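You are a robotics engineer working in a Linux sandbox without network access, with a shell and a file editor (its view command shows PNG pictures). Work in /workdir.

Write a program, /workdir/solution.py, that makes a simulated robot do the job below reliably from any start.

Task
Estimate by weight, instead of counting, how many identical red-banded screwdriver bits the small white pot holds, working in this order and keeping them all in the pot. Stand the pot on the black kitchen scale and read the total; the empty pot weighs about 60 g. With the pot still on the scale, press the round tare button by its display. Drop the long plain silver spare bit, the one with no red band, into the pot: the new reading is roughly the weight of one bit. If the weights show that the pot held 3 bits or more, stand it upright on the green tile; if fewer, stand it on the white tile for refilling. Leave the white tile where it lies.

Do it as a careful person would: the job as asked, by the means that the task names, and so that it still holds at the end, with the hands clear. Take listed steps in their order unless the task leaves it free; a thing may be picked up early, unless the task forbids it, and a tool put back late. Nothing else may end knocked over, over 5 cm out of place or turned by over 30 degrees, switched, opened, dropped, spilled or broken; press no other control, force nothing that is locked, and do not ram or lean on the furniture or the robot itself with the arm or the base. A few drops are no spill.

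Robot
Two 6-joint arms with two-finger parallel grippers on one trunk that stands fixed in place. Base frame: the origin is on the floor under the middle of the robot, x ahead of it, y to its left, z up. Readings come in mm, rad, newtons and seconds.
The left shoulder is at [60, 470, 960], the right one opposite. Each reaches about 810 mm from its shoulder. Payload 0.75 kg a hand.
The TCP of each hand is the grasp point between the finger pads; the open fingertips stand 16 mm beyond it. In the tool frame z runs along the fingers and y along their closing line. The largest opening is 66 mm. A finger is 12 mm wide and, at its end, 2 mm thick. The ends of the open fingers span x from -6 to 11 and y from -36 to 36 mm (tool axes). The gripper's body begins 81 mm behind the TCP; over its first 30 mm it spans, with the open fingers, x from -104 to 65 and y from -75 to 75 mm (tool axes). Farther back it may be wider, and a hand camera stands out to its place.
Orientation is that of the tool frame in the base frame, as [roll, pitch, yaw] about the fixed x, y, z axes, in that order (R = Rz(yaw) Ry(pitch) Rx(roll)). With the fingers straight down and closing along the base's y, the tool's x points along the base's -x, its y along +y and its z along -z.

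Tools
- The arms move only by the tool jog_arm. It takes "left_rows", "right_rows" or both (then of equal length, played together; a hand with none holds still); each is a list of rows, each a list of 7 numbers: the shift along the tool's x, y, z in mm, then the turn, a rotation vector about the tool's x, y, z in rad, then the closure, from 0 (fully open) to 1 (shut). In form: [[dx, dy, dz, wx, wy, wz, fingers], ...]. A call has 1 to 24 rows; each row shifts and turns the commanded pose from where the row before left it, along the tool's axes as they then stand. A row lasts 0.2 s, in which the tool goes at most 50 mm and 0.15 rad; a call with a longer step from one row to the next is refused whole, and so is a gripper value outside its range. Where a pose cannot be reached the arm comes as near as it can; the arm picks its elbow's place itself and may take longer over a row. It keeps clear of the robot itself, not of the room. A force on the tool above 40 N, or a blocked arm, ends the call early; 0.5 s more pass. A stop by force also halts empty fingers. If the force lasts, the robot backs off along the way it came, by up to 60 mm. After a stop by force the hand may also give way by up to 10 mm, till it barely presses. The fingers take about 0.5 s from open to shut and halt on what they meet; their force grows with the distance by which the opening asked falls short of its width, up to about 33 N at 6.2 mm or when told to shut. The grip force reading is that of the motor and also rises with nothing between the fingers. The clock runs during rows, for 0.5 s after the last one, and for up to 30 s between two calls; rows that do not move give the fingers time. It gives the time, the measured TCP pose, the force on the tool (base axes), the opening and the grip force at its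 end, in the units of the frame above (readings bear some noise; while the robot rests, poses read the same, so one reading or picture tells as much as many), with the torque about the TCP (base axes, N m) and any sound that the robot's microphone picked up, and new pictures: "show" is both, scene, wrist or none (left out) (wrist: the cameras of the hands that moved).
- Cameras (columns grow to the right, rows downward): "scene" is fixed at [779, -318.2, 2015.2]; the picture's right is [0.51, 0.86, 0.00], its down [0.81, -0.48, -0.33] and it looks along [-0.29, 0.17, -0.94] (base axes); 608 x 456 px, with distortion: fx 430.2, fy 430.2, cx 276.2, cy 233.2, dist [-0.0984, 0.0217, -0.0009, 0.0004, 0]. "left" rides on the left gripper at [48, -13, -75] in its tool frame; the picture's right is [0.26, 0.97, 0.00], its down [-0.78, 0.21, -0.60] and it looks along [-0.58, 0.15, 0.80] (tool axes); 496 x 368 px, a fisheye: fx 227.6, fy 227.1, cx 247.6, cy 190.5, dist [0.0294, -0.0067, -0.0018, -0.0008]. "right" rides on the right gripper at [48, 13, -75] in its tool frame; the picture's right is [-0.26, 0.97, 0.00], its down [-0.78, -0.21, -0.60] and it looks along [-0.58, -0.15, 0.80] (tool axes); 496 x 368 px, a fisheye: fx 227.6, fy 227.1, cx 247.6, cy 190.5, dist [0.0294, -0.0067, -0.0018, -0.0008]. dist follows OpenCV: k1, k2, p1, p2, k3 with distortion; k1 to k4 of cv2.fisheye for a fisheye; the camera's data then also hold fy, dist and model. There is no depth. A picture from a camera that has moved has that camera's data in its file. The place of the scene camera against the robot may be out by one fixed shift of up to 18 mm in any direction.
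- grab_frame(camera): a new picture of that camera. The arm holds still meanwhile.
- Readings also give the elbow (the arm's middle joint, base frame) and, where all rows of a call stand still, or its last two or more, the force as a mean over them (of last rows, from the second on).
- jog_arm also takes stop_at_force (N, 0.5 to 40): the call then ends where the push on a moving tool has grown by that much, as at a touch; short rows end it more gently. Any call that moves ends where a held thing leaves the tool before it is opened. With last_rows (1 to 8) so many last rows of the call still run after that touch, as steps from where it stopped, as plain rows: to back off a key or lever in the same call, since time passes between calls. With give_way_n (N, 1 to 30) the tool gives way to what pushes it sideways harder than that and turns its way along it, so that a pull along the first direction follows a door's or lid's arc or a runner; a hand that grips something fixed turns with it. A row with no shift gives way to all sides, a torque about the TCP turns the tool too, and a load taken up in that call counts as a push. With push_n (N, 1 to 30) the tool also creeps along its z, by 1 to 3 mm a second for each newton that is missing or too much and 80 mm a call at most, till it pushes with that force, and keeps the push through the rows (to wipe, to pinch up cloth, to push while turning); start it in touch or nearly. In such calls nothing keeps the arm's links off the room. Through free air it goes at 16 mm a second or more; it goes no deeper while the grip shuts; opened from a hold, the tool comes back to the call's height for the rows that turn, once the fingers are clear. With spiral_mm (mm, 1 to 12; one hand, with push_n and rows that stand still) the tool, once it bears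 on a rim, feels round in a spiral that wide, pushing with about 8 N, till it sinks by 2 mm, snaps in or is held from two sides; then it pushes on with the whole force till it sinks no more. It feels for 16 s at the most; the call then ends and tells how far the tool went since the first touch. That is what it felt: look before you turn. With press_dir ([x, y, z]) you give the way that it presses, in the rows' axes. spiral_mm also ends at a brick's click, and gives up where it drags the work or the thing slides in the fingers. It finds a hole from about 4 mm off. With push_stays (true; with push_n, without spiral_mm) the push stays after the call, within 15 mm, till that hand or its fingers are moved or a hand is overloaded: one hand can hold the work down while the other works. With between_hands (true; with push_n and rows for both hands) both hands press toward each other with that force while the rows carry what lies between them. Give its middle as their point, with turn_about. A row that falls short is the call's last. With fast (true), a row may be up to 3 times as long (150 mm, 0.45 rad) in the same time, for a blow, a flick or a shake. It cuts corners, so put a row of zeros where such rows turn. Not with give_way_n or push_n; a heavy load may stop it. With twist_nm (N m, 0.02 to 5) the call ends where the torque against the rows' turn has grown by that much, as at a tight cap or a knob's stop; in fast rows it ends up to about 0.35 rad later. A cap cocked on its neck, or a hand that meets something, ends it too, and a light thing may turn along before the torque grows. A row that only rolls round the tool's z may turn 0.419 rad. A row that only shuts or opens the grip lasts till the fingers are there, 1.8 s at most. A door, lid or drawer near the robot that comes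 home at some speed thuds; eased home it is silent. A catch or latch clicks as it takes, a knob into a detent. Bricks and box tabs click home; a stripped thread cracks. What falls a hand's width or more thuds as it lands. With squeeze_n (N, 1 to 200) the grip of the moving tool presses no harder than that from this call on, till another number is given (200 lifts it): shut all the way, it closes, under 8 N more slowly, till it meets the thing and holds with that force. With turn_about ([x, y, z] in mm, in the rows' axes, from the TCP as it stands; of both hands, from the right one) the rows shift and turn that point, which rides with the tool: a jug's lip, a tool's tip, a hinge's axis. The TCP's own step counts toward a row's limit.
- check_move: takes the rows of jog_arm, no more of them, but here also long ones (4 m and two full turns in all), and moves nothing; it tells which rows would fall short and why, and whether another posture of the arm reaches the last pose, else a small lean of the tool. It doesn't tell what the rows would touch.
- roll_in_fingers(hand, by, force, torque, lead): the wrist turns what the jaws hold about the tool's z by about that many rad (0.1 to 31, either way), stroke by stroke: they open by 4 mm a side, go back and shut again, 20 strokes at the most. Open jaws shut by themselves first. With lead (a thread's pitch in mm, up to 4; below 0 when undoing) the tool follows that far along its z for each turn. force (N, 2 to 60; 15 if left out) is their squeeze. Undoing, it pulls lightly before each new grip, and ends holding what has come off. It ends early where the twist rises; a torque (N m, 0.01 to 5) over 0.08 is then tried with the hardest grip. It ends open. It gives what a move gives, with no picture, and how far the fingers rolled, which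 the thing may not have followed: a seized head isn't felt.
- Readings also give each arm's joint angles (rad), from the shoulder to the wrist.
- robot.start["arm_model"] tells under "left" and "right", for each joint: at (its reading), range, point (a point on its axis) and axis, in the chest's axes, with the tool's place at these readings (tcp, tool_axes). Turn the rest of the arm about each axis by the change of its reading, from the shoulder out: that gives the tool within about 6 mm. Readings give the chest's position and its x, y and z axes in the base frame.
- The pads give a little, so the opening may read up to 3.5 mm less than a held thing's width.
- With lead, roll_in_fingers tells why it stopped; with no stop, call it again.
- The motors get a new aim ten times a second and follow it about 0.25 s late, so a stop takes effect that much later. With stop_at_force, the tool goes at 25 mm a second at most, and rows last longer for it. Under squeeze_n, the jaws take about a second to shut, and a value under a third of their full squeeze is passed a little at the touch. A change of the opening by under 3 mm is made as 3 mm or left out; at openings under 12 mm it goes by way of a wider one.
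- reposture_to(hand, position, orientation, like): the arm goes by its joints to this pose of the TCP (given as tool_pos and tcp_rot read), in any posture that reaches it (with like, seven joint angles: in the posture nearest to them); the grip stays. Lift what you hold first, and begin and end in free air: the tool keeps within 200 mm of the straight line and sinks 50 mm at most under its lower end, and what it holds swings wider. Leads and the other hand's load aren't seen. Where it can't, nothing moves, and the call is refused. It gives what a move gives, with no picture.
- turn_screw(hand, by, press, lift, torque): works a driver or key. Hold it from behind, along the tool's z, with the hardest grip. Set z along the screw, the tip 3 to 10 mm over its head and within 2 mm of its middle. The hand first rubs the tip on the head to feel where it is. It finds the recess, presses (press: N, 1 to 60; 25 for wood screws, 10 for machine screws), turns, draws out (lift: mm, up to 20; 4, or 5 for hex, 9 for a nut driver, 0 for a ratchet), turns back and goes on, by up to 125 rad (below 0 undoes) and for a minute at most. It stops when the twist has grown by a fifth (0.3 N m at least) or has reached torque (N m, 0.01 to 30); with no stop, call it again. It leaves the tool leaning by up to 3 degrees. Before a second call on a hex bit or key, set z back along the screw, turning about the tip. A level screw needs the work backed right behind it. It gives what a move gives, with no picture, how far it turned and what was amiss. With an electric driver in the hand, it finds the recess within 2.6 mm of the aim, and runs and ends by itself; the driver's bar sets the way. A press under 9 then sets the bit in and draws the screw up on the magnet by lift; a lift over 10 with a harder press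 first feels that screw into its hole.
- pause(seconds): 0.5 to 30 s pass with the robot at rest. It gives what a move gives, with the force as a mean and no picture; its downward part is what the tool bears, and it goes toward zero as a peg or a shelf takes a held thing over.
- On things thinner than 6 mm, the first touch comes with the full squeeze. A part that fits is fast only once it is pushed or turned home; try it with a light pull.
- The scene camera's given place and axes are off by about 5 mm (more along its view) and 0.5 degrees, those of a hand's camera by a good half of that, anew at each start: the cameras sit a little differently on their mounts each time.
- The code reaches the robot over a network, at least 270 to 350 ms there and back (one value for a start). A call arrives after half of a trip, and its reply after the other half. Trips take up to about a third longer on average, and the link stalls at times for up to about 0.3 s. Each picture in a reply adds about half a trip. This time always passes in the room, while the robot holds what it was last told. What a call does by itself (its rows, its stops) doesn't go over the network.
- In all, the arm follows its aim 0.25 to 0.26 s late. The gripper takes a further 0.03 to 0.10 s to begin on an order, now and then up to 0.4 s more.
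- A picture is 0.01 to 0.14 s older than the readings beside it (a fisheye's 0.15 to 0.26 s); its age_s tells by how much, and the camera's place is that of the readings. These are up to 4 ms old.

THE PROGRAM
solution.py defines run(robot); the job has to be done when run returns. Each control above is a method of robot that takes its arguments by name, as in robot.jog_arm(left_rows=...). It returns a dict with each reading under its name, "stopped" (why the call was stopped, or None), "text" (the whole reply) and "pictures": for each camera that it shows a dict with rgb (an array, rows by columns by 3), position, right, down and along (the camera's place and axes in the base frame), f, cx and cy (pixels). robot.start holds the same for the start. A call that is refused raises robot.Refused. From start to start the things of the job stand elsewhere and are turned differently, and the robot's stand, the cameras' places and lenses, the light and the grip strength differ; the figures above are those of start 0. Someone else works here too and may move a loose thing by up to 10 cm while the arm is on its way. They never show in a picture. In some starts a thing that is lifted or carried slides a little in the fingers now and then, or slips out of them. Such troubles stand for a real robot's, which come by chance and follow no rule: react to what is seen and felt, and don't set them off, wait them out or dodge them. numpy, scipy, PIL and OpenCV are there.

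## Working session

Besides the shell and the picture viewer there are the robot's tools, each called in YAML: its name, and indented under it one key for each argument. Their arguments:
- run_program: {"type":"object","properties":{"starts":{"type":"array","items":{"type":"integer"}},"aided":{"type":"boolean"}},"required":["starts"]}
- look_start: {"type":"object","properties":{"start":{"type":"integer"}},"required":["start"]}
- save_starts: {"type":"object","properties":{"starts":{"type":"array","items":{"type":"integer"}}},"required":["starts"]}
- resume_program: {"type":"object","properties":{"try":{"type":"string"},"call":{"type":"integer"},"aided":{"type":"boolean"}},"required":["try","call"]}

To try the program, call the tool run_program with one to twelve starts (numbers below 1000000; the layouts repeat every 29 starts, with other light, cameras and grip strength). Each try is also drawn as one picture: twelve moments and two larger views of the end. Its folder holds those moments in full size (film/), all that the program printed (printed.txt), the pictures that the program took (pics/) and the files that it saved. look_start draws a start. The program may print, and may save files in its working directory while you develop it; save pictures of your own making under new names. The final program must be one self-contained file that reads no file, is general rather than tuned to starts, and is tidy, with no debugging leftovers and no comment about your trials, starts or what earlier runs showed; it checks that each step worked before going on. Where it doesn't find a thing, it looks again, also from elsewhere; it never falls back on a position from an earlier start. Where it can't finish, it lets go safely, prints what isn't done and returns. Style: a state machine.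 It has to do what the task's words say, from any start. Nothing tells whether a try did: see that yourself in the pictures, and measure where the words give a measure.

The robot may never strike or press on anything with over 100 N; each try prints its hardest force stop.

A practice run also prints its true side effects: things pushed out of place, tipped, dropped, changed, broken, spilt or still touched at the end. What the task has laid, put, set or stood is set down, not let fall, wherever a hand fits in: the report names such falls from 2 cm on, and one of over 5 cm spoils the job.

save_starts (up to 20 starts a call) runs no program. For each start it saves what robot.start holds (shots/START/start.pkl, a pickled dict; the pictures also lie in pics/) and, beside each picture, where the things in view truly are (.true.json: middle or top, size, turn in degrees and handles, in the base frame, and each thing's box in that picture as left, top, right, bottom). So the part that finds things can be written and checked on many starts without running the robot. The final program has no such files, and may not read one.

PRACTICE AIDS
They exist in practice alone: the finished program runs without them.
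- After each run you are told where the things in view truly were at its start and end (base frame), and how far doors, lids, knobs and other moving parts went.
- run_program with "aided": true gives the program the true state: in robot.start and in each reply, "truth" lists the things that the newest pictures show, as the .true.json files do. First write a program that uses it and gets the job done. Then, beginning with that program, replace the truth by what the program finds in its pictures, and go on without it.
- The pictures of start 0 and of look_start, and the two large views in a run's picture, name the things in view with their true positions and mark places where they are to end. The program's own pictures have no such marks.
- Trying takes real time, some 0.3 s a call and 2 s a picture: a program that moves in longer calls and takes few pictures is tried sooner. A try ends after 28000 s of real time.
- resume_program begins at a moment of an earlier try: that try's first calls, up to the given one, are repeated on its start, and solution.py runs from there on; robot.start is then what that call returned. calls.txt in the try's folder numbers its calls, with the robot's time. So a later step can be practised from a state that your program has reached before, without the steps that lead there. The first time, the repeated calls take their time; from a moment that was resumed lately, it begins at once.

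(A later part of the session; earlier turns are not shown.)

View /workdir/runs/032_start19303/film.png

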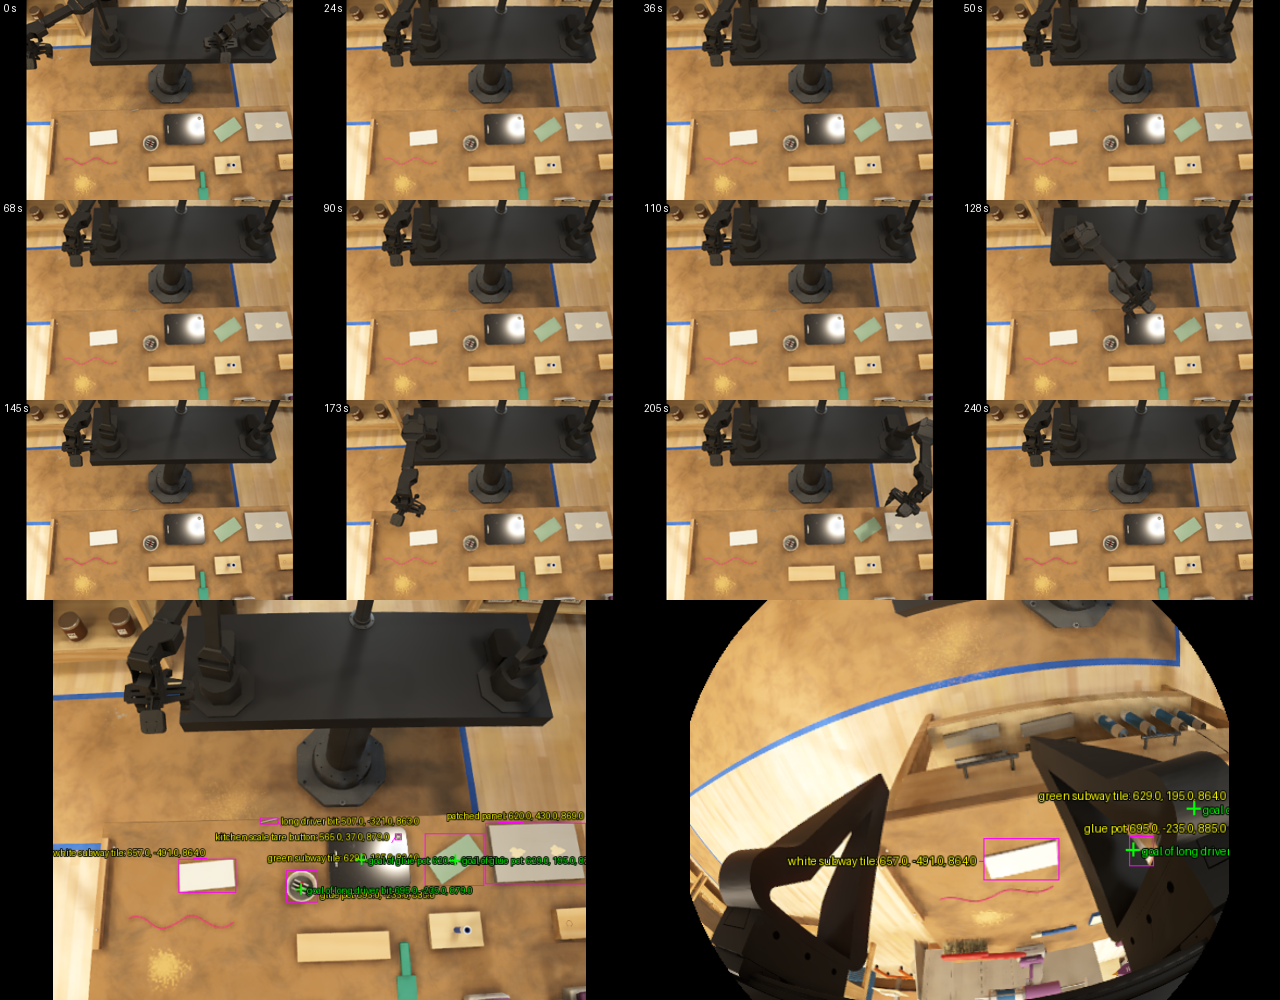

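```bash
cd /workdir && cat src/c_search.py src/d_display.py
```

```text
# ---------------------------------------------------------------------------------------------
# Searching a picture

class BenchMap:
    """A picture redrawn as a plan of the level at one height, with colours set against the usual ones."""

    def __init__(self, view, height, step, x_range=BENCH_X, y_range=BENCH_Y):
        x, y = np.meshgrid(np.arange(*x_range, step), np.arange(*y_range, step))
        self.points, self.step = np.stack([x, y, np.full_like(x, height)], -1), step
        pixels = view.project(self.points)
        self.seen = view.sample(view.hidden, pixels) < 0.1
        redness = np.log(view.sample(view.rgb, pixels) + 20) @ [1.0, -1.0, 0.0]
        self.light, self.pale, self.red = (
            (feature - np.median(feature[self.seen])) * self.seen if self.seen.any() else 0 * feature
            for feature in (view.sample(view.light, pixels), view.sample(view.pale, pixels), redness))

    @cached_property
    def silver(self):
        """Paleness and lightness without the stripes that run along the bench's edge and beyond it."""
        features = np.array([self.pale.clip(-0.1, 0.55), self.light.clip(-0.6, 1.0)])
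        edge = features[..., :np.sum(self.points[0, :, 0] < BENCH_EDGE + 18)]
        edge -= median_filter(edge, (1, int(130 / self.step), 1))
        return features * self.seen

    def mean(self, image, size, yaw=0.0, offset=(0.0, 0.0), disc=False):
        """For each place: the image's mean over a rectangle or disc laid there."""
        half = int((np.hypot(*size) / 2 + np.hypot(*offset)) / self.step) + 2
        x, y = np.meshgrid(*[np.arange(-half, half + 1) * self.step] * 2)
        u = x * np.cos(yaw) + y * np.sin(yaw) - offset[0]
        v = y * np.cos(yaw) - x * np.sin(yaw) - offset[1]
        beyond = np.hypot(u, v) - size[0] / 2 if disc else np.maximum(abs(u) - size[0] / 2, abs(v) - size[1] / 2)
        kernel = ramp(beyond, self.step / 2, -self.step / 2)
        return cv2.filter2D(image.astype(np.float32), -1, (kernel / kernel.sum()).astype(np.float32),
                            borderType=cv2.BORDER_REPLICATE)

    def rim_mean(self, image, size, width, yaw=0.0, disc=False):
        """For each place: the image's mean over a band round a rectangle or disc laid there."""
        wider = (size[0] + 2 * width, size[1] + 2 * width)
        share = np.prod(size) / np.prod(wider)
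        return (self.mean(image, wider, yaw, disc=disc) - share * self.mean(image, size, yaw, disc=disc)) / (1 - share)

    def peaks(self, score_at, yaws, count, apart):
        """The best places for a thing, as (score, point of the plan, yaw)."""
        scores = np.array([score_at(self, yaw) for yaw in yaws])
        best, found = np.where(self.seen, scores.max(0), -1.0), []
        for _ in range(count):
            row, column = np.unravel_index(best.argmax(), best.shape)
            found.append((best[row, column], self.points[row, column], yaws[scores[:, row, column].argmax()]))
            best[np.linalg.norm(self.points - self.points[row, column], axis=-1) < apart] = -1.0
        return found


def scale_score(plan, yaw):
    dark = ramp(plan.light, -0.25, -0.55)
    colourless = np.maximum(ramp(plan.pale, 0.2, 0.45), dark)
    return (plan.mean(colourless, SCALE_SIZE, yaw) - plan.rim_mean(colourless, SCALE_SIZE, 20, yaw)
            + np.minimum(plan.mean(dark, SCALE_SIZE, yaw), 0.4) - 0.4)


def tile_score(plan, yaw):
    plain = ramp(plan.pale, 0.25, 0.45) * ramp(plan.light, -0.35, -0.1)
    return plan.mean(plain, TILE_SIZE, yaw) - plan.rim_mean(plain, TILE_SIZE, 14, yaw)


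def pot_score(plan, _yaw):
    plain = ramp(plan.pale, 0.12, 0.35) * ramp(plan.light, -0.6, -0.3)
    rim, floor = (2 * POT_RIM,) * 2, (POT_RIM,) * 2
    ring = plan.rim_mean(plain, floor, POT_RIM / 2, disc=True)
    bands = ramp(plan.mean(ramp(plan.red, 0.15, 0.4), floor, disc=True), 0.0, 0.06)
    return ring * (1 + 0.5 * bands) - plan.rim_mean(plain, rim, 18, disc=True)


def bit_score(plan, yaw, shine=0.5):
    """By how much a ridge of the bit's length is more silvery than all that lies round it."""
    silver = plan.silver[0] + shine * plan.silver[1]
    ridge, length = silver - ramp(plan.pale, 0.8, 1.0), BIT_SIZE[0]         # what is paler still is blue
    beside, beyond = np.where(plan.seen, silver, 0.5), np.where(plan.seen, silver, 0.15)
    parts = [plan.mean(ridge, (length / 4, 4), yaw, (share * length, 0)) for share in (-0.375, -0.125, 0.125, 0.375)]
    around = [plan.mean(beside, (length, 4), yaw, (0, side * 9.5)) for side in (1, -1)]
    around += [plan.mean(beyond, (12, 6), yaw, (side * (length / 2 + 8), 0)) for side in (1, -1)]
    return 0.7 * np.min(parts, 0) + 0.3 * np.mean(parts, 0) - np.max(around, 0)


@dataclass
class Look:
    """How a kind of thing is looked for."""
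    score: object
    level: float                    # the height of what is seen of it, over its foot
    step: float                     # mm a cell of the plan
    yaws: np.ndarray
    count: int                      # of the candidates that are examined
    apart: float
    enough: tuple                   # the least support of a fit that is believed: [scene, hand camera]


LOOKS = {
    "scale": Look(scale_score, SCALE_HEIGHT, 4.0, np.arange(0, 180, 6) * DEG, 1, 100, (0.7, 0.7)),
    "green tile": Look(tile_score, TILE_HEIGHT, 3.0, np.arange(0, 180, 6) * DEG, 4, 80, (0.7, 0.7)),
    "white tile": Look(tile_score, TILE_HEIGHT, 3.0, np.arange(0, 180, 6) * DEG, 4, 80, (0.7, 0.7)),
    "pot": Look(pot_score, POT_HEIGHT - 5, 3.0, np.zeros(1), 8, 30, (0.5, 0.55)),
    "bit": Look(bit_score, BIT_HEIGHT - 1, 1.5, np.arange(0, 180, 7.5) * DEG, 8, 18, (0.13, 0.2)),
}


def fit_bit(view, guess, spread):
    """Find the bit's ridge near a guess; its score is the fit's support."""
    level, reach = LOOKS["bit"].level, BIT_SIZE[0] / 2 + 15 + 2.5 * spread[0]
    plan = BenchMap(view, guess.place[2] + level, 0.75, *(guess.place[:2, None] + [-reach, reach]))
    near = np.linalg.norm(plan.points - guess.place - level * UP, axis=-1) < 2.5 * spread[0]

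    def near_score(plan, yaw):
        # From close by the bit may mirror the dark hand, and is then pale without being light.
        return np.where(near, np.maximum(bit_score(plan, yaw), bit_score(plan, yaw, shine=0.0)), -1.0)

    (score, point, yaw), = plan.peaks(near_score, guess.yaw + np.arange(-12, 13, 2) * DEG, 1, 0)
    return Fit(Thing.upright("bit", point - level * UP, yaw), np.zeros(3), score, plan.seen.mean())


def fit_thing(view, guess, spread, tries=1500):
    return fit_bit(view, guess, spread) if guess.kind == "bit" else fit_outline(view, guess, spread, tries)


def greenness(view, fit):
    """0 for a white tile and 1 for a green one, judged where the glare is least."""
    along, across = np.meshgrid(np.linspace(-65, 65, 20), np.linspace(-28, 28, 10))
    pixels = fit.project(view, np.stack([along, across, 0 * along + TILE_HEIGHT], -1))
    colours = np.log(view.sample(view.rgb, pixels) + 20)[view.sample(view.hidden, pixels) < 0.1]
    return ramp(np.percentile(colours @ [-0.5, 1.0, -0.5], 85), 0.03, 0.11) if len(colours) else 0.5


def believable(view, fit):
    kind = fit.thing.kind
    if kind in TILES and view.from_hand and (greenness(view, fit) > 0.35) != (kind == "green tile"):
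        return False
    return fit.support > LOOKS[kind].enough[view.from_hand]


def surface_behind(eye, place, things):
    """Where the line of sight to a place of the bench meets the scale, a tile or else the bench."""
    for kind, top in TOPS.items():
        point = place + (eye - place) * top / (eye - place)[2]
        if kind in things and things[kind].distance(point) < 0:
            return point
    return place


def may_lie_there(thing, things):
    if thing.kind == "bit":
        in_pot = "pot" in things and things["pot"].distance(thing.place) < 5
        is_logo = ("scale" in things and level_distance(things["scale"].to_base(LOGO_MIDDLE), thing.place) < 16
                   and abs(np.sin(thing.yaw - things["scale"].yaw)) < 0.3)
        on_rim = any(abs(things[kind].distance(thing.place)) < 6 for kind in TOPS if kind in things)
        return thing.place[0] > BENCH_EDGE - 8 and not (in_pot or is_logo or on_rim)
    return thing.kind == "pot" or all(things[kind].distance(thing.place) > 25 for kind in TOPS if kind in things)


def search(view, kind, things, doubted):
    """Find a thing in a picture, given the other things and the finds that a closer look denied."""
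    look, found = LOOKS[kind], []
    plan = BenchMap(view, BENCH_Z + look.level, look.step)
    for score, point, yaw in plan.peaks(look.score, look.yaws, look.count, look.apart):
        place = surface_behind(view.eye - look.level * UP, point - look.level * UP, things)
        for guess in [Thing.upright(kind, place, yaw + half) for half in (0, np.pi)[:1 + (kind == "scale")]]:
            if score < 0.1 or not may_lie_there(guess, things):
                continue
            fit = fit_thing(view, guess, *((ROUGH, 1000) if view.from_hand else (FROM_ABOVE, 400)))
            doubts = sum(other.kind == kind and level_distance(other.place, fit.thing.place) < 25 for other in doubted)
            rank = (fit.support + 0.5 * score) * 0.7 ** doubts
            ruled_out = doubts > 1 and fit.support * 0.8 ** doubts < look.enough[view.from_hand]
            if kind in TILES:
                rank += 0.35 * greenness(view, fit) * (1 if kind == "green tile" else -1)
            if believable(view, fit) and fit.in_sight > 0.5 and not ruled_out and may_lie_there(fit.thing, things):
                found.append((rank, fit.thing))
    return max(found, key=lambda option: option[0])[1] if found else None


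# ---------------------------------------------------------------------------------------------
# Reading the display

# The display's type, at 18 cells to the em: ten cells to a digit, five to a space.
GLYPHS = np.array([[" .+#".index(cell) / 3 for cell in row] for row in (
    "  .+##+.     .##+     +####+    +####.       +##.  +######+   .+###+  .########.  +####+    +###+.             ",
    " .######.   +###+    +######+  +######+     +###.  +######+  .######. .########. +##++##+  +######.            ",
    " +#+  +#+  +#++#+   .##+  +## .##+  +##    .####.  +#+       +#+  +#+       +##  ##+  +## .##+  +#+            ",
    " ##.  .##  +. +#+    ++   +## ...   +##    +#.##.  ##.       ##.            ##.  ##.  .## .##.  .##   .+#+..+. ",
    ".##.  .##     +#+         +##       +#+   .#+ ##.  ##++++.  .## ...        +#+   +#+  +#+ .##   .##. .##+.+##+ ",
    ".##.  .##.    +#+        +##.    .+##+   .## .##.  #######+ .##+####.     .##.    +####+  .##.  +##. +#+   ##+ ",
    ".##.  .##.    +#+       +##+     .###.   +#. .##.  ##+..### .###..###     ##+    .######.  +##+####. ##.   +#+ ",
    ".##.  .##.    +#+      +##.       ..##+ .#+  .##.       .##..##.  .##.   .##    .##.  +##   +###+##. ##    .#+ ",
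    ".##.  .##     +#+     +##.          .##.+########+       ##..##.  .##.   +#+    .##   .##.      .##  ##.   +#+ ",
    " ##+  +##     +#+    +##.     .##   .##.+#########.++   .##. ##+  .##.  .##+    +##   .##. .+   +##  ##.   +#+ ",
    " +##.+##.  ...##+.. .###+++++ .##+..###      .##.  ###..###  +##+.###   .##.    .##+  +##  ##+.+##.  +##. .##+ ",
    "  +####+   ########..########. +######.      .##.  .######.   +#####.   .##.     +######.  .#####+    +###+##+ ",
    "   .++.    .+++++++..++++++++   .++++.        ++    .+++.      .++.     .++       .+++.     .+++.      ... +#+ ",
    "                                                                                                           +#. ",
    "                                                                                                     .##. +##  ",
    "                                                                                                      +####+.  ",
    "                                                                                                        ..     ",
)], np.float32)
INK_STEP = 0.4                      # mm a pixel of the display's redrawn picture


def display_ink(view, fit):
    """The display seen square on, 1 for ink and 0 for none, and the size of a camera pixel in it."""
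    along, down = np.meshgrid(np.arange(-29.0, 29.1, INK_STEP), np.arange(-11.4, 11.5, INK_STEP))
    pixels = fit.project(view, DISPLAY_MIDDLE + np.stack([-along, down, 0 * along], -1))
    if view.sample(view.hidden, pixels).mean() > 0.1:
        return None, None
    grey = view.sample(view.rgb.mean(2), pixels)
    disc = cv2.getStructuringElement(cv2.MORPH_ELLIPSE, (17, 17))
    ink = np.maximum(cv2.GaussianBlur(cv2.morphologyEx(grey, cv2.MORPH_CLOSE, disc), (0, 0), 1.5) - grey, 0)
    darkest = cv2.GaussianBlur(cv2.dilate(ink, disc), (0, 0), 3)
    jacobian = [np.diff(pixels, axis=axis).mean((0, 1)) for axis in (1, 0)]
    return ink / np.maximum(darkest, 0.5 * ink.max() + 1e-6), np.linalg.norm(np.linalg.inv(jacobian), axis=0)


def match_number(ink, count, blur):
    """The number with so many digits that fits the ink best: how well the whole text fits, by
    how much its least certain digit wins, and the number."""
    cells = 10 * count + 16
    cell = min(21.5 / 18, 51.5 / cells) / INK_STEP
    ink = np.pad(ink, 12)
    left, top = ink.shape[1] / 2 - cell * cells / 2, ink.shape[0] / 2 - 8.2 * cell
    drawn, digits, margins = np.zeros_like(ink), "", []
    for slot in range(count + 1):
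        shapes = [GLYPHS[:13, 10 * d:10 * d + 10] for d in range(10)] if slot < count else [GLYPHS[:, 100:]]
        x, y = int(round(left + cell * (10 * slot + 5 * (slot == count)))), int(round(top))
        shapes = [cv2.GaussianBlur(cv2.resize(shape, None, fx=cell, fy=cell), (0, 0), blur[0], sigmaY=blur[1])
                  for shape in shapes]
        height, width = shapes[0].shape
        window = ink[y - 4:y + height + 4, x - 5:x + width + 5]
        fits = np.array([cv2.matchTemplate(window, shape, cv2.TM_CCOEFF_NORMED) for shape in shapes])
        best, row, column = np.unravel_index(fits.argmax(), fits.shape)
        drawn[y - 4 + row:, x - 5 + column:][:height, :width] += shapes[best]
        if slot < count:
            second, first = np.sort(fits.max((1, 2)))[-2:]
            digits += str(best)
            margins.append((1 - second) / (1.02 - first))
    return np.corrcoef(drawn[15:-15, 18:-18].ravel(), ink[15:-15, 18:-18].ravel())[0, 1], min(margins), int(digits)


def read_display(view, fit):
    """The grams that the display shows, or None if they cannot be read for sure."""
    ink, pixel = display_ink(view, fit)
    if ink is None:
        return None
    likeness, margin, grams = max(match_number(ink, count, blur * pixel)
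                                  for count in (1, 2, 3) for blur in (0.5, 0.9, 1.3))
    return grams if likeness > 0.75 and margin > 1.5 else None
```

```bash
cd /workdir && cat src/e_arm.py src/f_plan.py
```

```text
# ---------------------------------------------------------------------------------------------
# An arm

def tool_axes(azimuth, tilt=0.0, lean=0.0, roll=0.0):
    """Fingers down, then tilted toward the azimuth, leaned to its left and rolled about themselves."""
    return (turn(UP * azimuth) @ turn([lean, 0, 0]) @ turn([0, -tilt, 0]) @ np.diag([-1.0, 1.0, -1.0])
            @ turn(UP * roll))


def finger_points(points, opening, side):
    return (points + [0, opening / 2, 0]) * [1, side, 1]


class Arm:
    """Moves one arm to poses. The joints are soft, so each command leads its joint by the lag
    that is expected for the way it moves, and what lag remains is learned after each move."""

    JOINTS = [0, 1, 3, 4, 5, 6]
    # Lag in mrad of a [rising, falling] joint, per [1, level reach of upper arm, forearm, hand].
    LAG = np.array([[[-3, 0, 0, 0], [11, 10, -14, 4], [-10, 0, 11, -2], [-1, 0, 0, 0], [-6, 0, 0, 7], [-3, 0, 0, 0]],
                    [[2, 0, 0, 0], [6, 26, 22, 5], [-39, 0, 55, -3], [4, 0, 0, 0], [2, 0, 0, 6], [1, 0, 0, 0]]])

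    def __init__(self, robot, name):
        self.robot, self.name = robot, name
        self.side = 1 if name == "right" else -1        # the side of the arm on which the bench's middle lies
        model, chest = robot.start["arm_model"][name], np.array(robot.start["chest position"])
        self.zero, self.limits, axes, points = (np.array(model[key])[self.JOINTS]
                                                for key in ("at", "range", "axis", "point"))
        self.joint_axes, self.joint_points = axes / np.linalg.norm(axes, axis=1)[:, None], points + chest
        self.zero_pose = Pose(model["tcp"] + chest, Rotation.from_matrix(np.transpose(model["tool_axes"])).as_matrix())
        self.shoulder = self.joint_points[1]
        self.links = np.linalg.norm(np.diff([*self.joint_points[[1, 2, 4]], self.zero_pose.place], axis=0), axis=1)
        self.rest = Pose(self.shoulder + [240.0, -70.0 * self.side, 160.0], tool_axes(0.0))
        self.misread = np.zeros(6)      # by how much the joints truly stand beyond their readings
        self.calibrated = False
        self.mount_error, self.mount_support = np.zeros(3), 0.0
        self.extra_lag, self.trim, self.falling = np.zeros((2, 6)), np.zeros(6), np.zeros(6, int)
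        self.opening, self.aim = FULL_OPENING, None
        self.take_readings(robot.start)
        self.home_posture = self.posture
        self.fit_camera_mount(robot.start["pictures"][name])

    # Kinematics

    def forward(self, joints):
        """The read pose at these joint angles, and each joint's axis and a point on it."""
        whole, shift, axes, points = np.eye(3), np.zeros(3), [], []
        turns = turn(self.joint_axes * (joints - self.zero)[:, None])
        for step, axis, point in zip(turns, self.joint_axes, self.joint_points):
            axes.append(whole @ axis)
            points.append(whole @ point + shift)
            shift, whole = shift + whole @ (point - step @ point), whole @ step
        return Pose(whole @ self.zero_pose.place + shift, whole @ self.zero_pose.axes), np.array(axes), np.array(points)

    def inverse(self, pose, joints):
        """The joint angles nearest to the given ones at which the arm reads this pose."""
        for _ in range(60):
            now, axes, points = self.forward(joints)
            error = np.r_[pose.place - now.place, 200 * turn_vector(pose.axes @ now.axes.T)]
            if np.abs(error).max() < 0.02:
                return joints
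            jacobian = np.hstack([np.cross(axes, now.place - points), 200 * axes])
            step = np.linalg.solve(jacobian @ jacobian.T + 9 * np.eye(6), jacobian @ error)
            joints = joints + step * min(1.0, 0.2 / np.abs(step).max())
        raise Setback(f"the {self.name} arm cannot reach there")

    def true_axes(self, joints):
        """The hand's true axes within its read ones."""
        return self.forward(joints)[0].axes.T @ self.forward(joints + self.misread)[0].axes

    def bearing(self, place):
        x, y, _ = place - self.shoulder
        return np.arctan2(y, x)

    def slack(self, pose):
        """By how much the arm is short of its full stretch at this pose."""
        wrist = pose.back(self.links[2]).place
        return self.links[:2].sum() - np.linalg.norm(wrist - self.shoulder)

    def path(self, start, goal, step):
        """Poses from start to goal that sweep round the shoulder."""
        def coordinates(pose):
            azimuth = self.bearing(pose.place)
            return np.r_[level_distance(pose.place, self.shoulder), azimuth, pose.place[2],
                         turn_vector(tool_axes(azimuth).T @ pose.axes)]

        first, last = coordinates(start), coordinates(goal)
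        length = max(np.linalg.norm(goal.place - start.place),
                     350 * np.linalg.norm(turn_vector(start.axes.T @ goal.axes)))
        for radius, azimuth, height, *tilt in np.linspace(first, last, int(length / step) + 2)[1:]:
            yield Pose(np.r_[self.shoulder[:2], height] + radius * heading(azimuth), tool_axes(azimuth) @ turn(tilt))

    # Readings

    def take_readings(self, reply):
        self.read = Pose(np.array(reply[f"{self.name}_tool_pos"], float),
                         Rotation.from_euler("xyz", reply[f"{self.name}_tcp_rot"]).as_matrix())
        self.posture = list(reply[f"{self.name}_joint angles"])
        self.joints = self.inverse(self.read, np.array(self.posture)[self.JOINTS])
        self.pose = Pose(self.read.place, self.read.axes @ self.true_axes(self.joints))
        self.width = reply[f"{self.name}_width"]

    # Moving

    @property
    def parked(self):
        return self.aim is not None and np.linalg.norm(self.read.place - self.rest.place) < 40

    def park(self):
        """Let go, and draw back to the side, out of the scene camera's way."""
        if self.aim is None:
            self.set_aim(self.rest, self.home_posture)
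        elif not self.parked:
            self.set_opening(max(self.opening, min(self.width + 14, FULL_OPENING)))
            try:
                self.move(self.lifted(self.pose))
                self.opening = FULL_OPENING
                self.move(self.rest, step=FAST)
            except Setback:
                self.play([self.read.back(70).shifted(30 * UP)])
                self.set_aim(self.rest, self.home_posture)

    def set_aim(self, pose, posture):
        """Command a pose outright; rows then count from it."""
        self.aim = self.read
        orientation = Rotation.from_matrix(pose.axes).as_euler("xyz")
        reply = self.robot.reposture_to(hand=self.name, position=pose.place.tolist(),
                                        orientation=orientation.tolist(), like=posture)
        self.take_readings(reply)
        self.aim = self.read if reply["stopped"] else pose

    def command(self, joints):
        """The pose to command so that the arm comes to rest at these joint angles."""
        pose, _, points = self.forward(joints)
        reaches = [level_distance(p, self.shoulder) for p in (points[1], points[2], points[4], pose.place)]
        lag = self.LAG @ np.r_[1, np.diff(reaches) / self.links] / 1000 + self.extra_lag
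        led = joints - lag[self.falling, np.arange(6)] + self.trim
        if (led < self.limits[:, 0]).any() or (led > self.limits[:, 1]).any():
            raise Setback(f"a joint of the {self.name} arm is at its limit")
        return self.forward(led)[0]

    def play(self, commands, **options):
        """Send commanded poses as rows. Returns why the arm was stopped, if it was."""
        rows, closure, aim = [], 1 - self.opening / FULL_OPENING, self.aim
        for command in commands:
            shift, twist = command.place - aim.place, turn_vector(aim.axes.T @ command.axes)
            count = int(max(np.linalg.norm(shift) / 48, np.linalg.norm(twist) / 0.14)) + 1
            for part in range(count):
                axes = aim.axes @ turn(twist * part / count)
                rows.append([*(shift @ axes / count).tolist(), *(twist / count).tolist(), closure])
            aim = command
        rows += [[0.0] * 6 + [closure]] * 2
        for first in range(0, len(rows), 24):
            reply = self.robot.jog_arm(**{f"{self.name}_rows": rows[first:first + 24]}, **options)
            self.take_readings(reply)
            if reply["stopped"]:
                self.falling, self.trim = np.ones(6, int), np.zeros(6)
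                self.set_aim(self.command(self.joints), self.posture)
                return reply["stopped"]
        self.aim = aim
        return None

    def joint_path(self, goals, step):
        joints, here, path = self.joints, self.pose, []
        for goal in goals:
            for pose in self.path(here, goal, step):
                for _ in range(2):
                    joints = self.inverse(Pose(pose.place, pose.axes @ self.true_axes(joints).T), joints)
                path.append(joints)
            here = goal
        return path

    def commands(self, path):
        """The commands for a path of joint angles, and each joint's last run without turning back."""
        last, run, commands = self.joints, np.zeros(6), []
        for joints in path:
            moved = np.abs(joints - last) > 0.0015
            turned = moved & ((joints < last) != self.falling)
            run = np.where(turned, 0, run) + moved * np.abs(joints - last)
            last = np.where(moved, joints, last)
            self.falling, self.trim = self.falling ^ turned, self.trim * ~turned
            commands.append(self.command(joints))
        return commands, run

    def follow(self, path):
        """Run along a path of joint angles. Returns why the arm was stopped, if it was, and the
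        joints' last runs."""
        for _ in range(7):
            commands, run = self.commands(path)
            stopped = self.play(commands)
            # Near full stretch the joints' friction alone can read as a force.
            if not (stopped and "force" in stopped and self.slack(self.pose) < 60):
                break
            path = path[np.argmin([np.abs(joints - self.joints).max() for joints in path]):]
        return stopped, run

    def move(self, *goals, step=GENTLE):
        """Pass through these true poses in free air."""
        path = self.joint_path(goals, step)
        self.trim = np.zeros(6)
        stopped, run = self.follow(path)
        if stopped:
            raise Setback(f"the {self.name} arm was {stopped}")
        learned = 0.5 * (run > 0.025) * (self.joints - path[-1])
        self.extra_lag[self.falling, np.arange(6)] += learned.clip(-0.005, 0.005)
        self.trim = learned.clip(-0.005, 0.005)

    def reach(self, goal, tolerance):
        """Move to the goal, then correct till the hand is within the tolerance along each axis."""
        self.move(goal)
        for _ in range(3):
            if (np.abs(self.read.place - goal.place) < tolerance).all():
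                break
            joints = self.joint_path([goal], GENTLE)[-1]
            self.trim = self.trim + (joints - self.joints) * ((joints < self.joints) == self.falling)
            self.follow([joints])

    @staticmethod
    def lifted(pose):
        """This pose, drawn back along the fingers to a height at which the hand clears everything."""
        return pose.back(max(CLEAR_HEIGHT - pose.place[2], 0.0) / -pose.axes[2, 2])

    def travel(self, goal):
        self.move(self.lifted(self.pose), self.lifted(goal), goal, step=FAST)

    def lower_to_touch(self, goal, beyond=20.0):
        """From just above the goal, go down until the hand no longer follows, and tell if it did."""
        heights = [self.read.place[2]] * 2
        for depth in np.arange(-3.0, beyond, 3.0):
            self.follow(self.joint_path([goal.shifted(-depth * UP)], GENTLE))
            heights.append(self.read.place[2])
            lag = heights[-1] - goal.place[2] + depth
            if depth > -3.0 and abs(heights[-3] - heights[-1]) < 2.2 and lag > 5.0:
                return True
        return False

    def press(self, give):
        """Press down by so many mm of the joints' give; 0 takes the load off."""
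        self.play([self.command(self.joints).shifted(-give * UP)])

    def set_opening(self, opening, squeeze=FULL_SQUEEZE):
        if opening != self.opening:
            self.opening = opening
            if self.play([self.aim], squeeze_n=squeeze):
                self.play([self.aim], squeeze_n=squeeze)

    # Seeing

    def fit_camera_mount(self, picture):
        """Find where the camera truly sits on the hand from the outline of the open fingers."""
        view = View(picture)
        view.carry(self.read, Pose(np.zeros(3), np.eye(3)))
        points, tangents = finger_outline(self.width)
        gains, shift = np.tile([0.0, -2.0, 0.0], (len(points), 1)), np.zeros(3)
        for reach in (14.0, 10.0, 6.0, 4.0, 3.0):
            pixels, normals = view.normals(points + shift, tangents)
            offsets, strength, seen = view.edges(pixels, normals, gains, reach)
            targets, weights = pixels + offsets[:, None] * normals, ramp(strength, 0.2, 0.6) * seen
            result = least_squares(
                lambda move: np.r_[weights * ((view.project(points + move) - targets) * normals).sum(1), 0.15 * move],
                shift, loss="soft_l1", f_scale=0.5)
            shift = result.x
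        support = np.mean(weights * (np.abs(result.fun[:-3]) < 0.8))
        if support > self.mount_support:
            self.mount_error, self.mount_support = shift, support

    def look(self):
        picture = self.robot.grab_frame(camera=self.name)["pictures"][self.name]
        if self.width > 60 and self.mount_support < 0.9:
            self.fit_camera_mount(picture)
        view, pose = View(picture), self.pose
        view.carry(self.read, Pose(pose.to_base(-self.mount_error), pose.axes))
        view.pivot = pose.place
        for solid in FINGER_SOLIDS:
            for side in (1, -1):
                view.hide(pose.to_base(finger_points(solid, self.width, side)))
        return view

    def learn_orientation(self, camera_turn):
        """Put a turn of the camera from its read pose down to the three joints of the wrist."""
        wrist_axes = self.forward(self.joints)[1][3:]
        self.misread[3:] += np.linalg.solve(wrist_axes @ wrist_axes.T + 0.005 * np.eye(3), wrist_axes @ camera_turn)
        self.pose = Pose(self.read.place, self.read.axes @ self.true_axes(self.joints))
        self.calibrated = True


# ---------------------------------------------------------------------------------------------
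# Choosing poses and routes

def effort(arm, pose):
    """How hard a pose is: far tilted fingers and a straight elbow both count against it."""
    slack = arm.slack(pose)
    return (pose.slant / (10 * DEG)) ** 2 + (max(48 - slack, 0) / 9) ** 2 if slack > 5 else np.inf


def cheapest(options, purpose):
    """The choice of least cost among (cost, choice) pairs."""
    cost, choice = min(options, key=lambda option: option[0], default=(np.inf, None))
    if cost == np.inf:
        raise Setback(f"there is no way to {purpose}")
    return choice


def pointing(axes, point, in_hand=FINGERTIP):
    """The pose with these axes that brings a point of the hand to a point of the room."""
    return Pose(point - axes @ in_hand, axes)


@lru_cache(maxsize=None)
def hand_points(opening):
    """Points on the parts of the hand that are the first to meet anything."""
    share = np.linspace(0, 1, 24)[:, None, None]
    edges = (FINGER_SOLIDS[0][[0, 0, 1, 1]] * (1 - share) + FINGER_SOLIDS[0][2:] * share).reshape(-1, 3)
    finger = np.vstack([edges, FINGER_SOLIDS[1]])
    body = [[x, y, -81] for x in np.linspace(-104, 65, 12) for y in np.linspace(-75, 75, 11)]
    return np.vstack([finger_points(finger, opening, 1), finger_points(finger, opening, -1), body])


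def wall_gap(pot, points):
    """The least distance of these points from the pot's wall."""
    x, y, z = pot.to_own(points).T
    wall = POT_FOOT + POT_SLOPE * np.minimum(z, POT_HEIGHT) - POT_WALL / 2
    return np.hypot(np.hypot(x, y) - wall, np.maximum(z - POT_HEIGHT, 0)).min() - POT_WALL / 2


def clears(pot, pose, opening, margin=14.0):
    """Whether the hand keeps off the pot as it comes in along its fingers to this pose."""
    points = hand_points(opening)
    return pot is None or all(wall_gap(pot, pose.back(back).to_base(points)) > margin for back in range(0, 61, 15))


def pot_solid(pot):
    ring = np.array([heading(angle) for angle in np.linspace(0, 2 * np.pi, 12, endpoint=False)])
    return pot.to_base(np.vstack([ring * POT_FOOT, ring * POT_RIM + UP * POT_HEIGHT]))


def looking_poses(arm, point, distance, swing, pot):
    """Poses from which the hand's camera sees the point clear of the fingers, with their cost."""
    for tilt, farther in product(TILTS, (0.0, 20.0, 40.0)):
        pose = pointing(tool_axes(arm.bearing(point) + swing, tilt), point, np.array([12.0, 0.0, distance + farther]))
        cost = effort(arm, pose) + farther / 4
        if cost < np.inf and clears(pot, pose, FULL_OPENING):
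            yield cost, pose


def wall_grip(arm, place, tilt, axis=UP):
    """The pose that pinches the side wall of a pot that stands at this place with this axis."""
    azimuth = arm.bearing(place) + arm.side * 15 * DEG
    along_wall = POT_GRIP_DEPTH * np.tan(tilt) / 2
    radius = POT_RIM - POT_SLOPE * POT_GRIP_DEPTH - POT_WALL / 2 - along_wall ** 2 / (2 * POT_RIM)
    tip = (along_wall * heading(azimuth) + arm.side * radius * heading(azimuth + np.pi / 2)
           + (POT_HEIGHT - POT_GRIP_DEPTH) * UP)
    lean = turn(np.cross(UP, axis))
    return pointing(lean @ tool_axes(azimuth, tilt, -arm.side * POT_SLOPE), place + lean @ tip)


def carrying_tilt(arm, pot, goal):
    """The tilt of the one grip that best takes the pot, lifts it and holds it over the goal."""
    def hardness(tilt):
        lifted = [wall_grip(arm, np.r_[place[:2], CARRY_HEIGHT], tilt) for place in (pot.place, goal)]
        return max(effort(arm, pose) for pose in [wall_grip(arm, pot.place, tilt, pot.axes[:, 2]), *lifted])

    return cheapest(((hardness(tilt), tilt) for tilt in TILTS), "carry the pot")


def least_gap(things, points, level):
    """The least distance of these points from the things that rise above this level."""
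    gaps = [wall_gap(things["pot"], points)]
    for kind in TOPS.keys() & things.keys():
        if BENCH_Z + TOPS[kind] > level + 5:
            above = points[:, 2] - things[kind].place[2] - TOPS[kind]
            gaps.append(np.hypot(np.maximum(things[kind].distance(points), 0), np.maximum(above, 0)).min())
    return min(gaps)


@dataclass
class BitGrip:
    axes: np.ndarray
    shift: np.ndarray               # of the fingertips from the bit's middle
    opening: float
    lies: np.ndarray                # the bit's direction once the fingers have closed on it

    def pose(self, bit):
        return pointing(self.axes, bit.place + self.shift)

    @property
    def ends(self):
        """Where the held bit's ends are in the tool frame."""
        along = np.array([-0.5, 0.5]) * BIT_SIZE[0] - self.shift @ self.lies
        return FINGERTIP + (np.outer(along, self.lies) + BIT_HEIGHT / 2 * UP) @ self.axes

    @property
    def release(self):
        """The opening at which the fingers just clear the bit."""
        return 13.0 if self.opening < BIT_SIZE[0] else BIT_SIZE[0] + 7.0


def bit_grips(arm, bit):
    """Ways to take the lying bit, with their cost: across it, at best in the middle, or by its ends."""
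    bearing, lengthwise, tilts = arm.bearing(bit.place), heading(bit.yaw), np.arange(-10, 56, 5) * DEG

    def outward(angle):
        return bearing + (angle - bearing + np.pi / 2) % np.pi - np.pi / 2

    def hardness(axes):
        pose = pointing(axes, bit.place)
        return max(effort(arm, pose.back(distance)) for distance in (-8, 25))

    for tilt, skew, lean in product(tilts, np.arange(-30, 31, 15) * DEG, np.arange(-14, 15, 7) * DEG):
        azimuth = outward(bit.yaw + skew)
        axes = tool_axes(azimuth, tilt, lean)
        cost = hardness(axes) + (skew / (8 * DEG)) ** 2 + (lean / (4 * DEG)) ** 2
        for along, opening in product((0.0, 9.0, -9.0, 17.0, -17.0), (BIT_OPENING, 16.0)):
            if skew == 0 or opening == BIT_OPENING:
                lies = heading(azimuth) * np.sign(heading(azimuth) @ lengthwise)
                yield cost + abs(along) / 2 + BIT_OPENING - opening, BitGrip(axes, along * lengthwise, opening, lies)
    for tilt, aside in product(np.arange(-30, 56, 5) * DEG, (0.0, 3.0, -3.0)):
        azimuth = outward(bit.yaw + np.pi / 2)
        grip = BitGrip(tool_axes(azimuth, tilt), aside * heading(azimuth), BIT_SIZE[0] + 13, lengthwise)
        yield hardness(grip.axes) + 25 + abs(aside), grip


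def drop_poses(arm, pot, grip):
    """Poses that hold the bit low in the pot, with their cost."""
    ends = grip.ends
    points = np.vstack([hand_points(grip.release), ends])
    for tilt, height in product(TILTS, np.arange(24.0, 55.0, 3.0)):
        pose = pointing(tool_axes(arm.bearing(pot.place), tilt), pot.place, ends.mean(0))
        pose = pose.shifted(UP * (pot.place[2] + height - pose.to_base(ends)[:, 2].min()))
        gap = wall_gap(pot, pose.to_base(points))
        cost = effort(arm, pose.shifted(UP * (POT_HEIGHT + 10 - height))) + height - 2 * min(gap, 12)
        if gap > 5 and cost < np.inf:
            yield cost, pose


def reaches_into(arm, pot):
    return strain(arm, pot.place) < 3


def best_bit_grip(arms, things):
    """The easiest arm and grip that keep the hand off the other things, at best of an arm that
    reaches into the pot."""
    bit, pot = things["bit"], things["pot"]
    options = [(cost + 50 * (not reaches_into(arm, pot)), arm, grip)
               for arm in arms for cost, grip in bit_grips(arm, bit)]
    options = sorted((option for option in options if option[0] < np.inf), key=lambda option: option[0])
    for margin in (4.0, 1.5):
        for _, arm, grip in options:
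            pose = grip.pose(bit)
            ways = ((pose, grip.opening), (pose.shifted(10 * UP), grip.opening), (pose.back(35), FULL_OPENING))
            if (all(least_gap(things, at.to_base(hand_points(opening)), bit.place[2]) > margin for at, opening in ways)
                    and (not reaches_into(arm, pot) or any(drop_poses(arm, pot, grip)))):
                return arm, grip
    raise Setback("there is no way to take the bit")


def relay_poses(arm, other, grip, things):
    """Poses that lay the held bit on the bench in line with the other arm, each with the bit as
    it then lies, and their cost."""
    spots = free_spots(things)
    spots = spots[spots[:, 2] == BENCH_Z]
    for spot in spots[np.argsort(strain(other, spots) + 4 * strain(arm, spots))[:12]]:
        for half_turn, aside, roll in product((0, np.pi), np.array([-15, 0, 15]) * DEG, np.arange(-30, 31, 5) * DEG):
            yaw = other.bearing(spot) + half_turn + aside
            axes = turn(UP * (yaw - np.arctan2(*grip.lies[1::-1]))) @ turn(grip.lies * roll) @ grip.axes
            pose = pointing(axes, spot + BIT_HEIGHT / 2 * UP, grip.ends.mean(0))
            twist = np.linalg.norm(turn_vector(tool_axes(arm.bearing(spot)).T @ axes))
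            yield (effort(arm, pose.shifted(25 * UP)) + 10 * strain(other, spot) + 4 * twist ** 2 + 4 * abs(aside),
                   (pose, Thing.upright("bit", spot, yaw)))


def strain(arm, places):
    """How near the limit of its reach an arm is when it works on a pot at these places."""
    return np.exp((np.linalg.norm((places - arm.shoulder)[..., :2], axis=-1) - 732) / 14)


def route(arms, start, goal, spots):
    """The cost of bringing the pot to the goal, the arm that takes it first, and the spot where
    that arm leaves it for the other one (None if it goes all the way)."""
    def leg(arm, source, target):
        # The lifted pot sags in the fingers, which shortens the reach for setting it down.
        return 1 + np.maximum(strain(arm, source), 2.5 * strain(arm, target))

    options = [(leg(arm, start, goal), arm, None) for arm in arms]
    for first, second in (arms, arms[::-1]):
        costs = leg(first, start, spots) + leg(second, spots, goal)
        options.append((costs.min(), first, spots[costs.argmin()]))
    return min(options, key=lambda option: option[0])


def pan_spots(scale):
    """Places where the pot stands well within the scale's pan."""
    steps = np.linspace(-1, 1, 7)
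    return scale.to_base([PAN_MIDDLE + [30 * x, 27 * y, 0] for x, y in product(steps, steps) if x * x + y * y < 1.5])


def free_spots(things):
    """Places on the bench, or on the scale clear of its button, where the pot can wait for the other arm."""
    x, y = np.meshgrid(np.arange(BENCH_EDGE + POT_FOOT + 6, 680, 3), np.arange(-240, 240, 3))
    spots, scale = np.stack([x.ravel(), y.ravel(), np.full(x.size, BENCH_Z)], 1), things["scale"]
    on_bench = np.min([thing.distance(spots) for kind, thing in things.items() if kind != "pot"], 0) > POT_FOOT + 10
    from_button = np.linalg.norm((spots - scale.to_base(BUTTON_TOP))[:, :2], axis=1)
    on_scale = (scale.distance(spots) < -0.8 * POT_FOOT) & (from_button > POT_FOOT + 17)
    return np.vstack([spots[on_bench], spots[on_scale] + SCALE_HEIGHT * UP])
```

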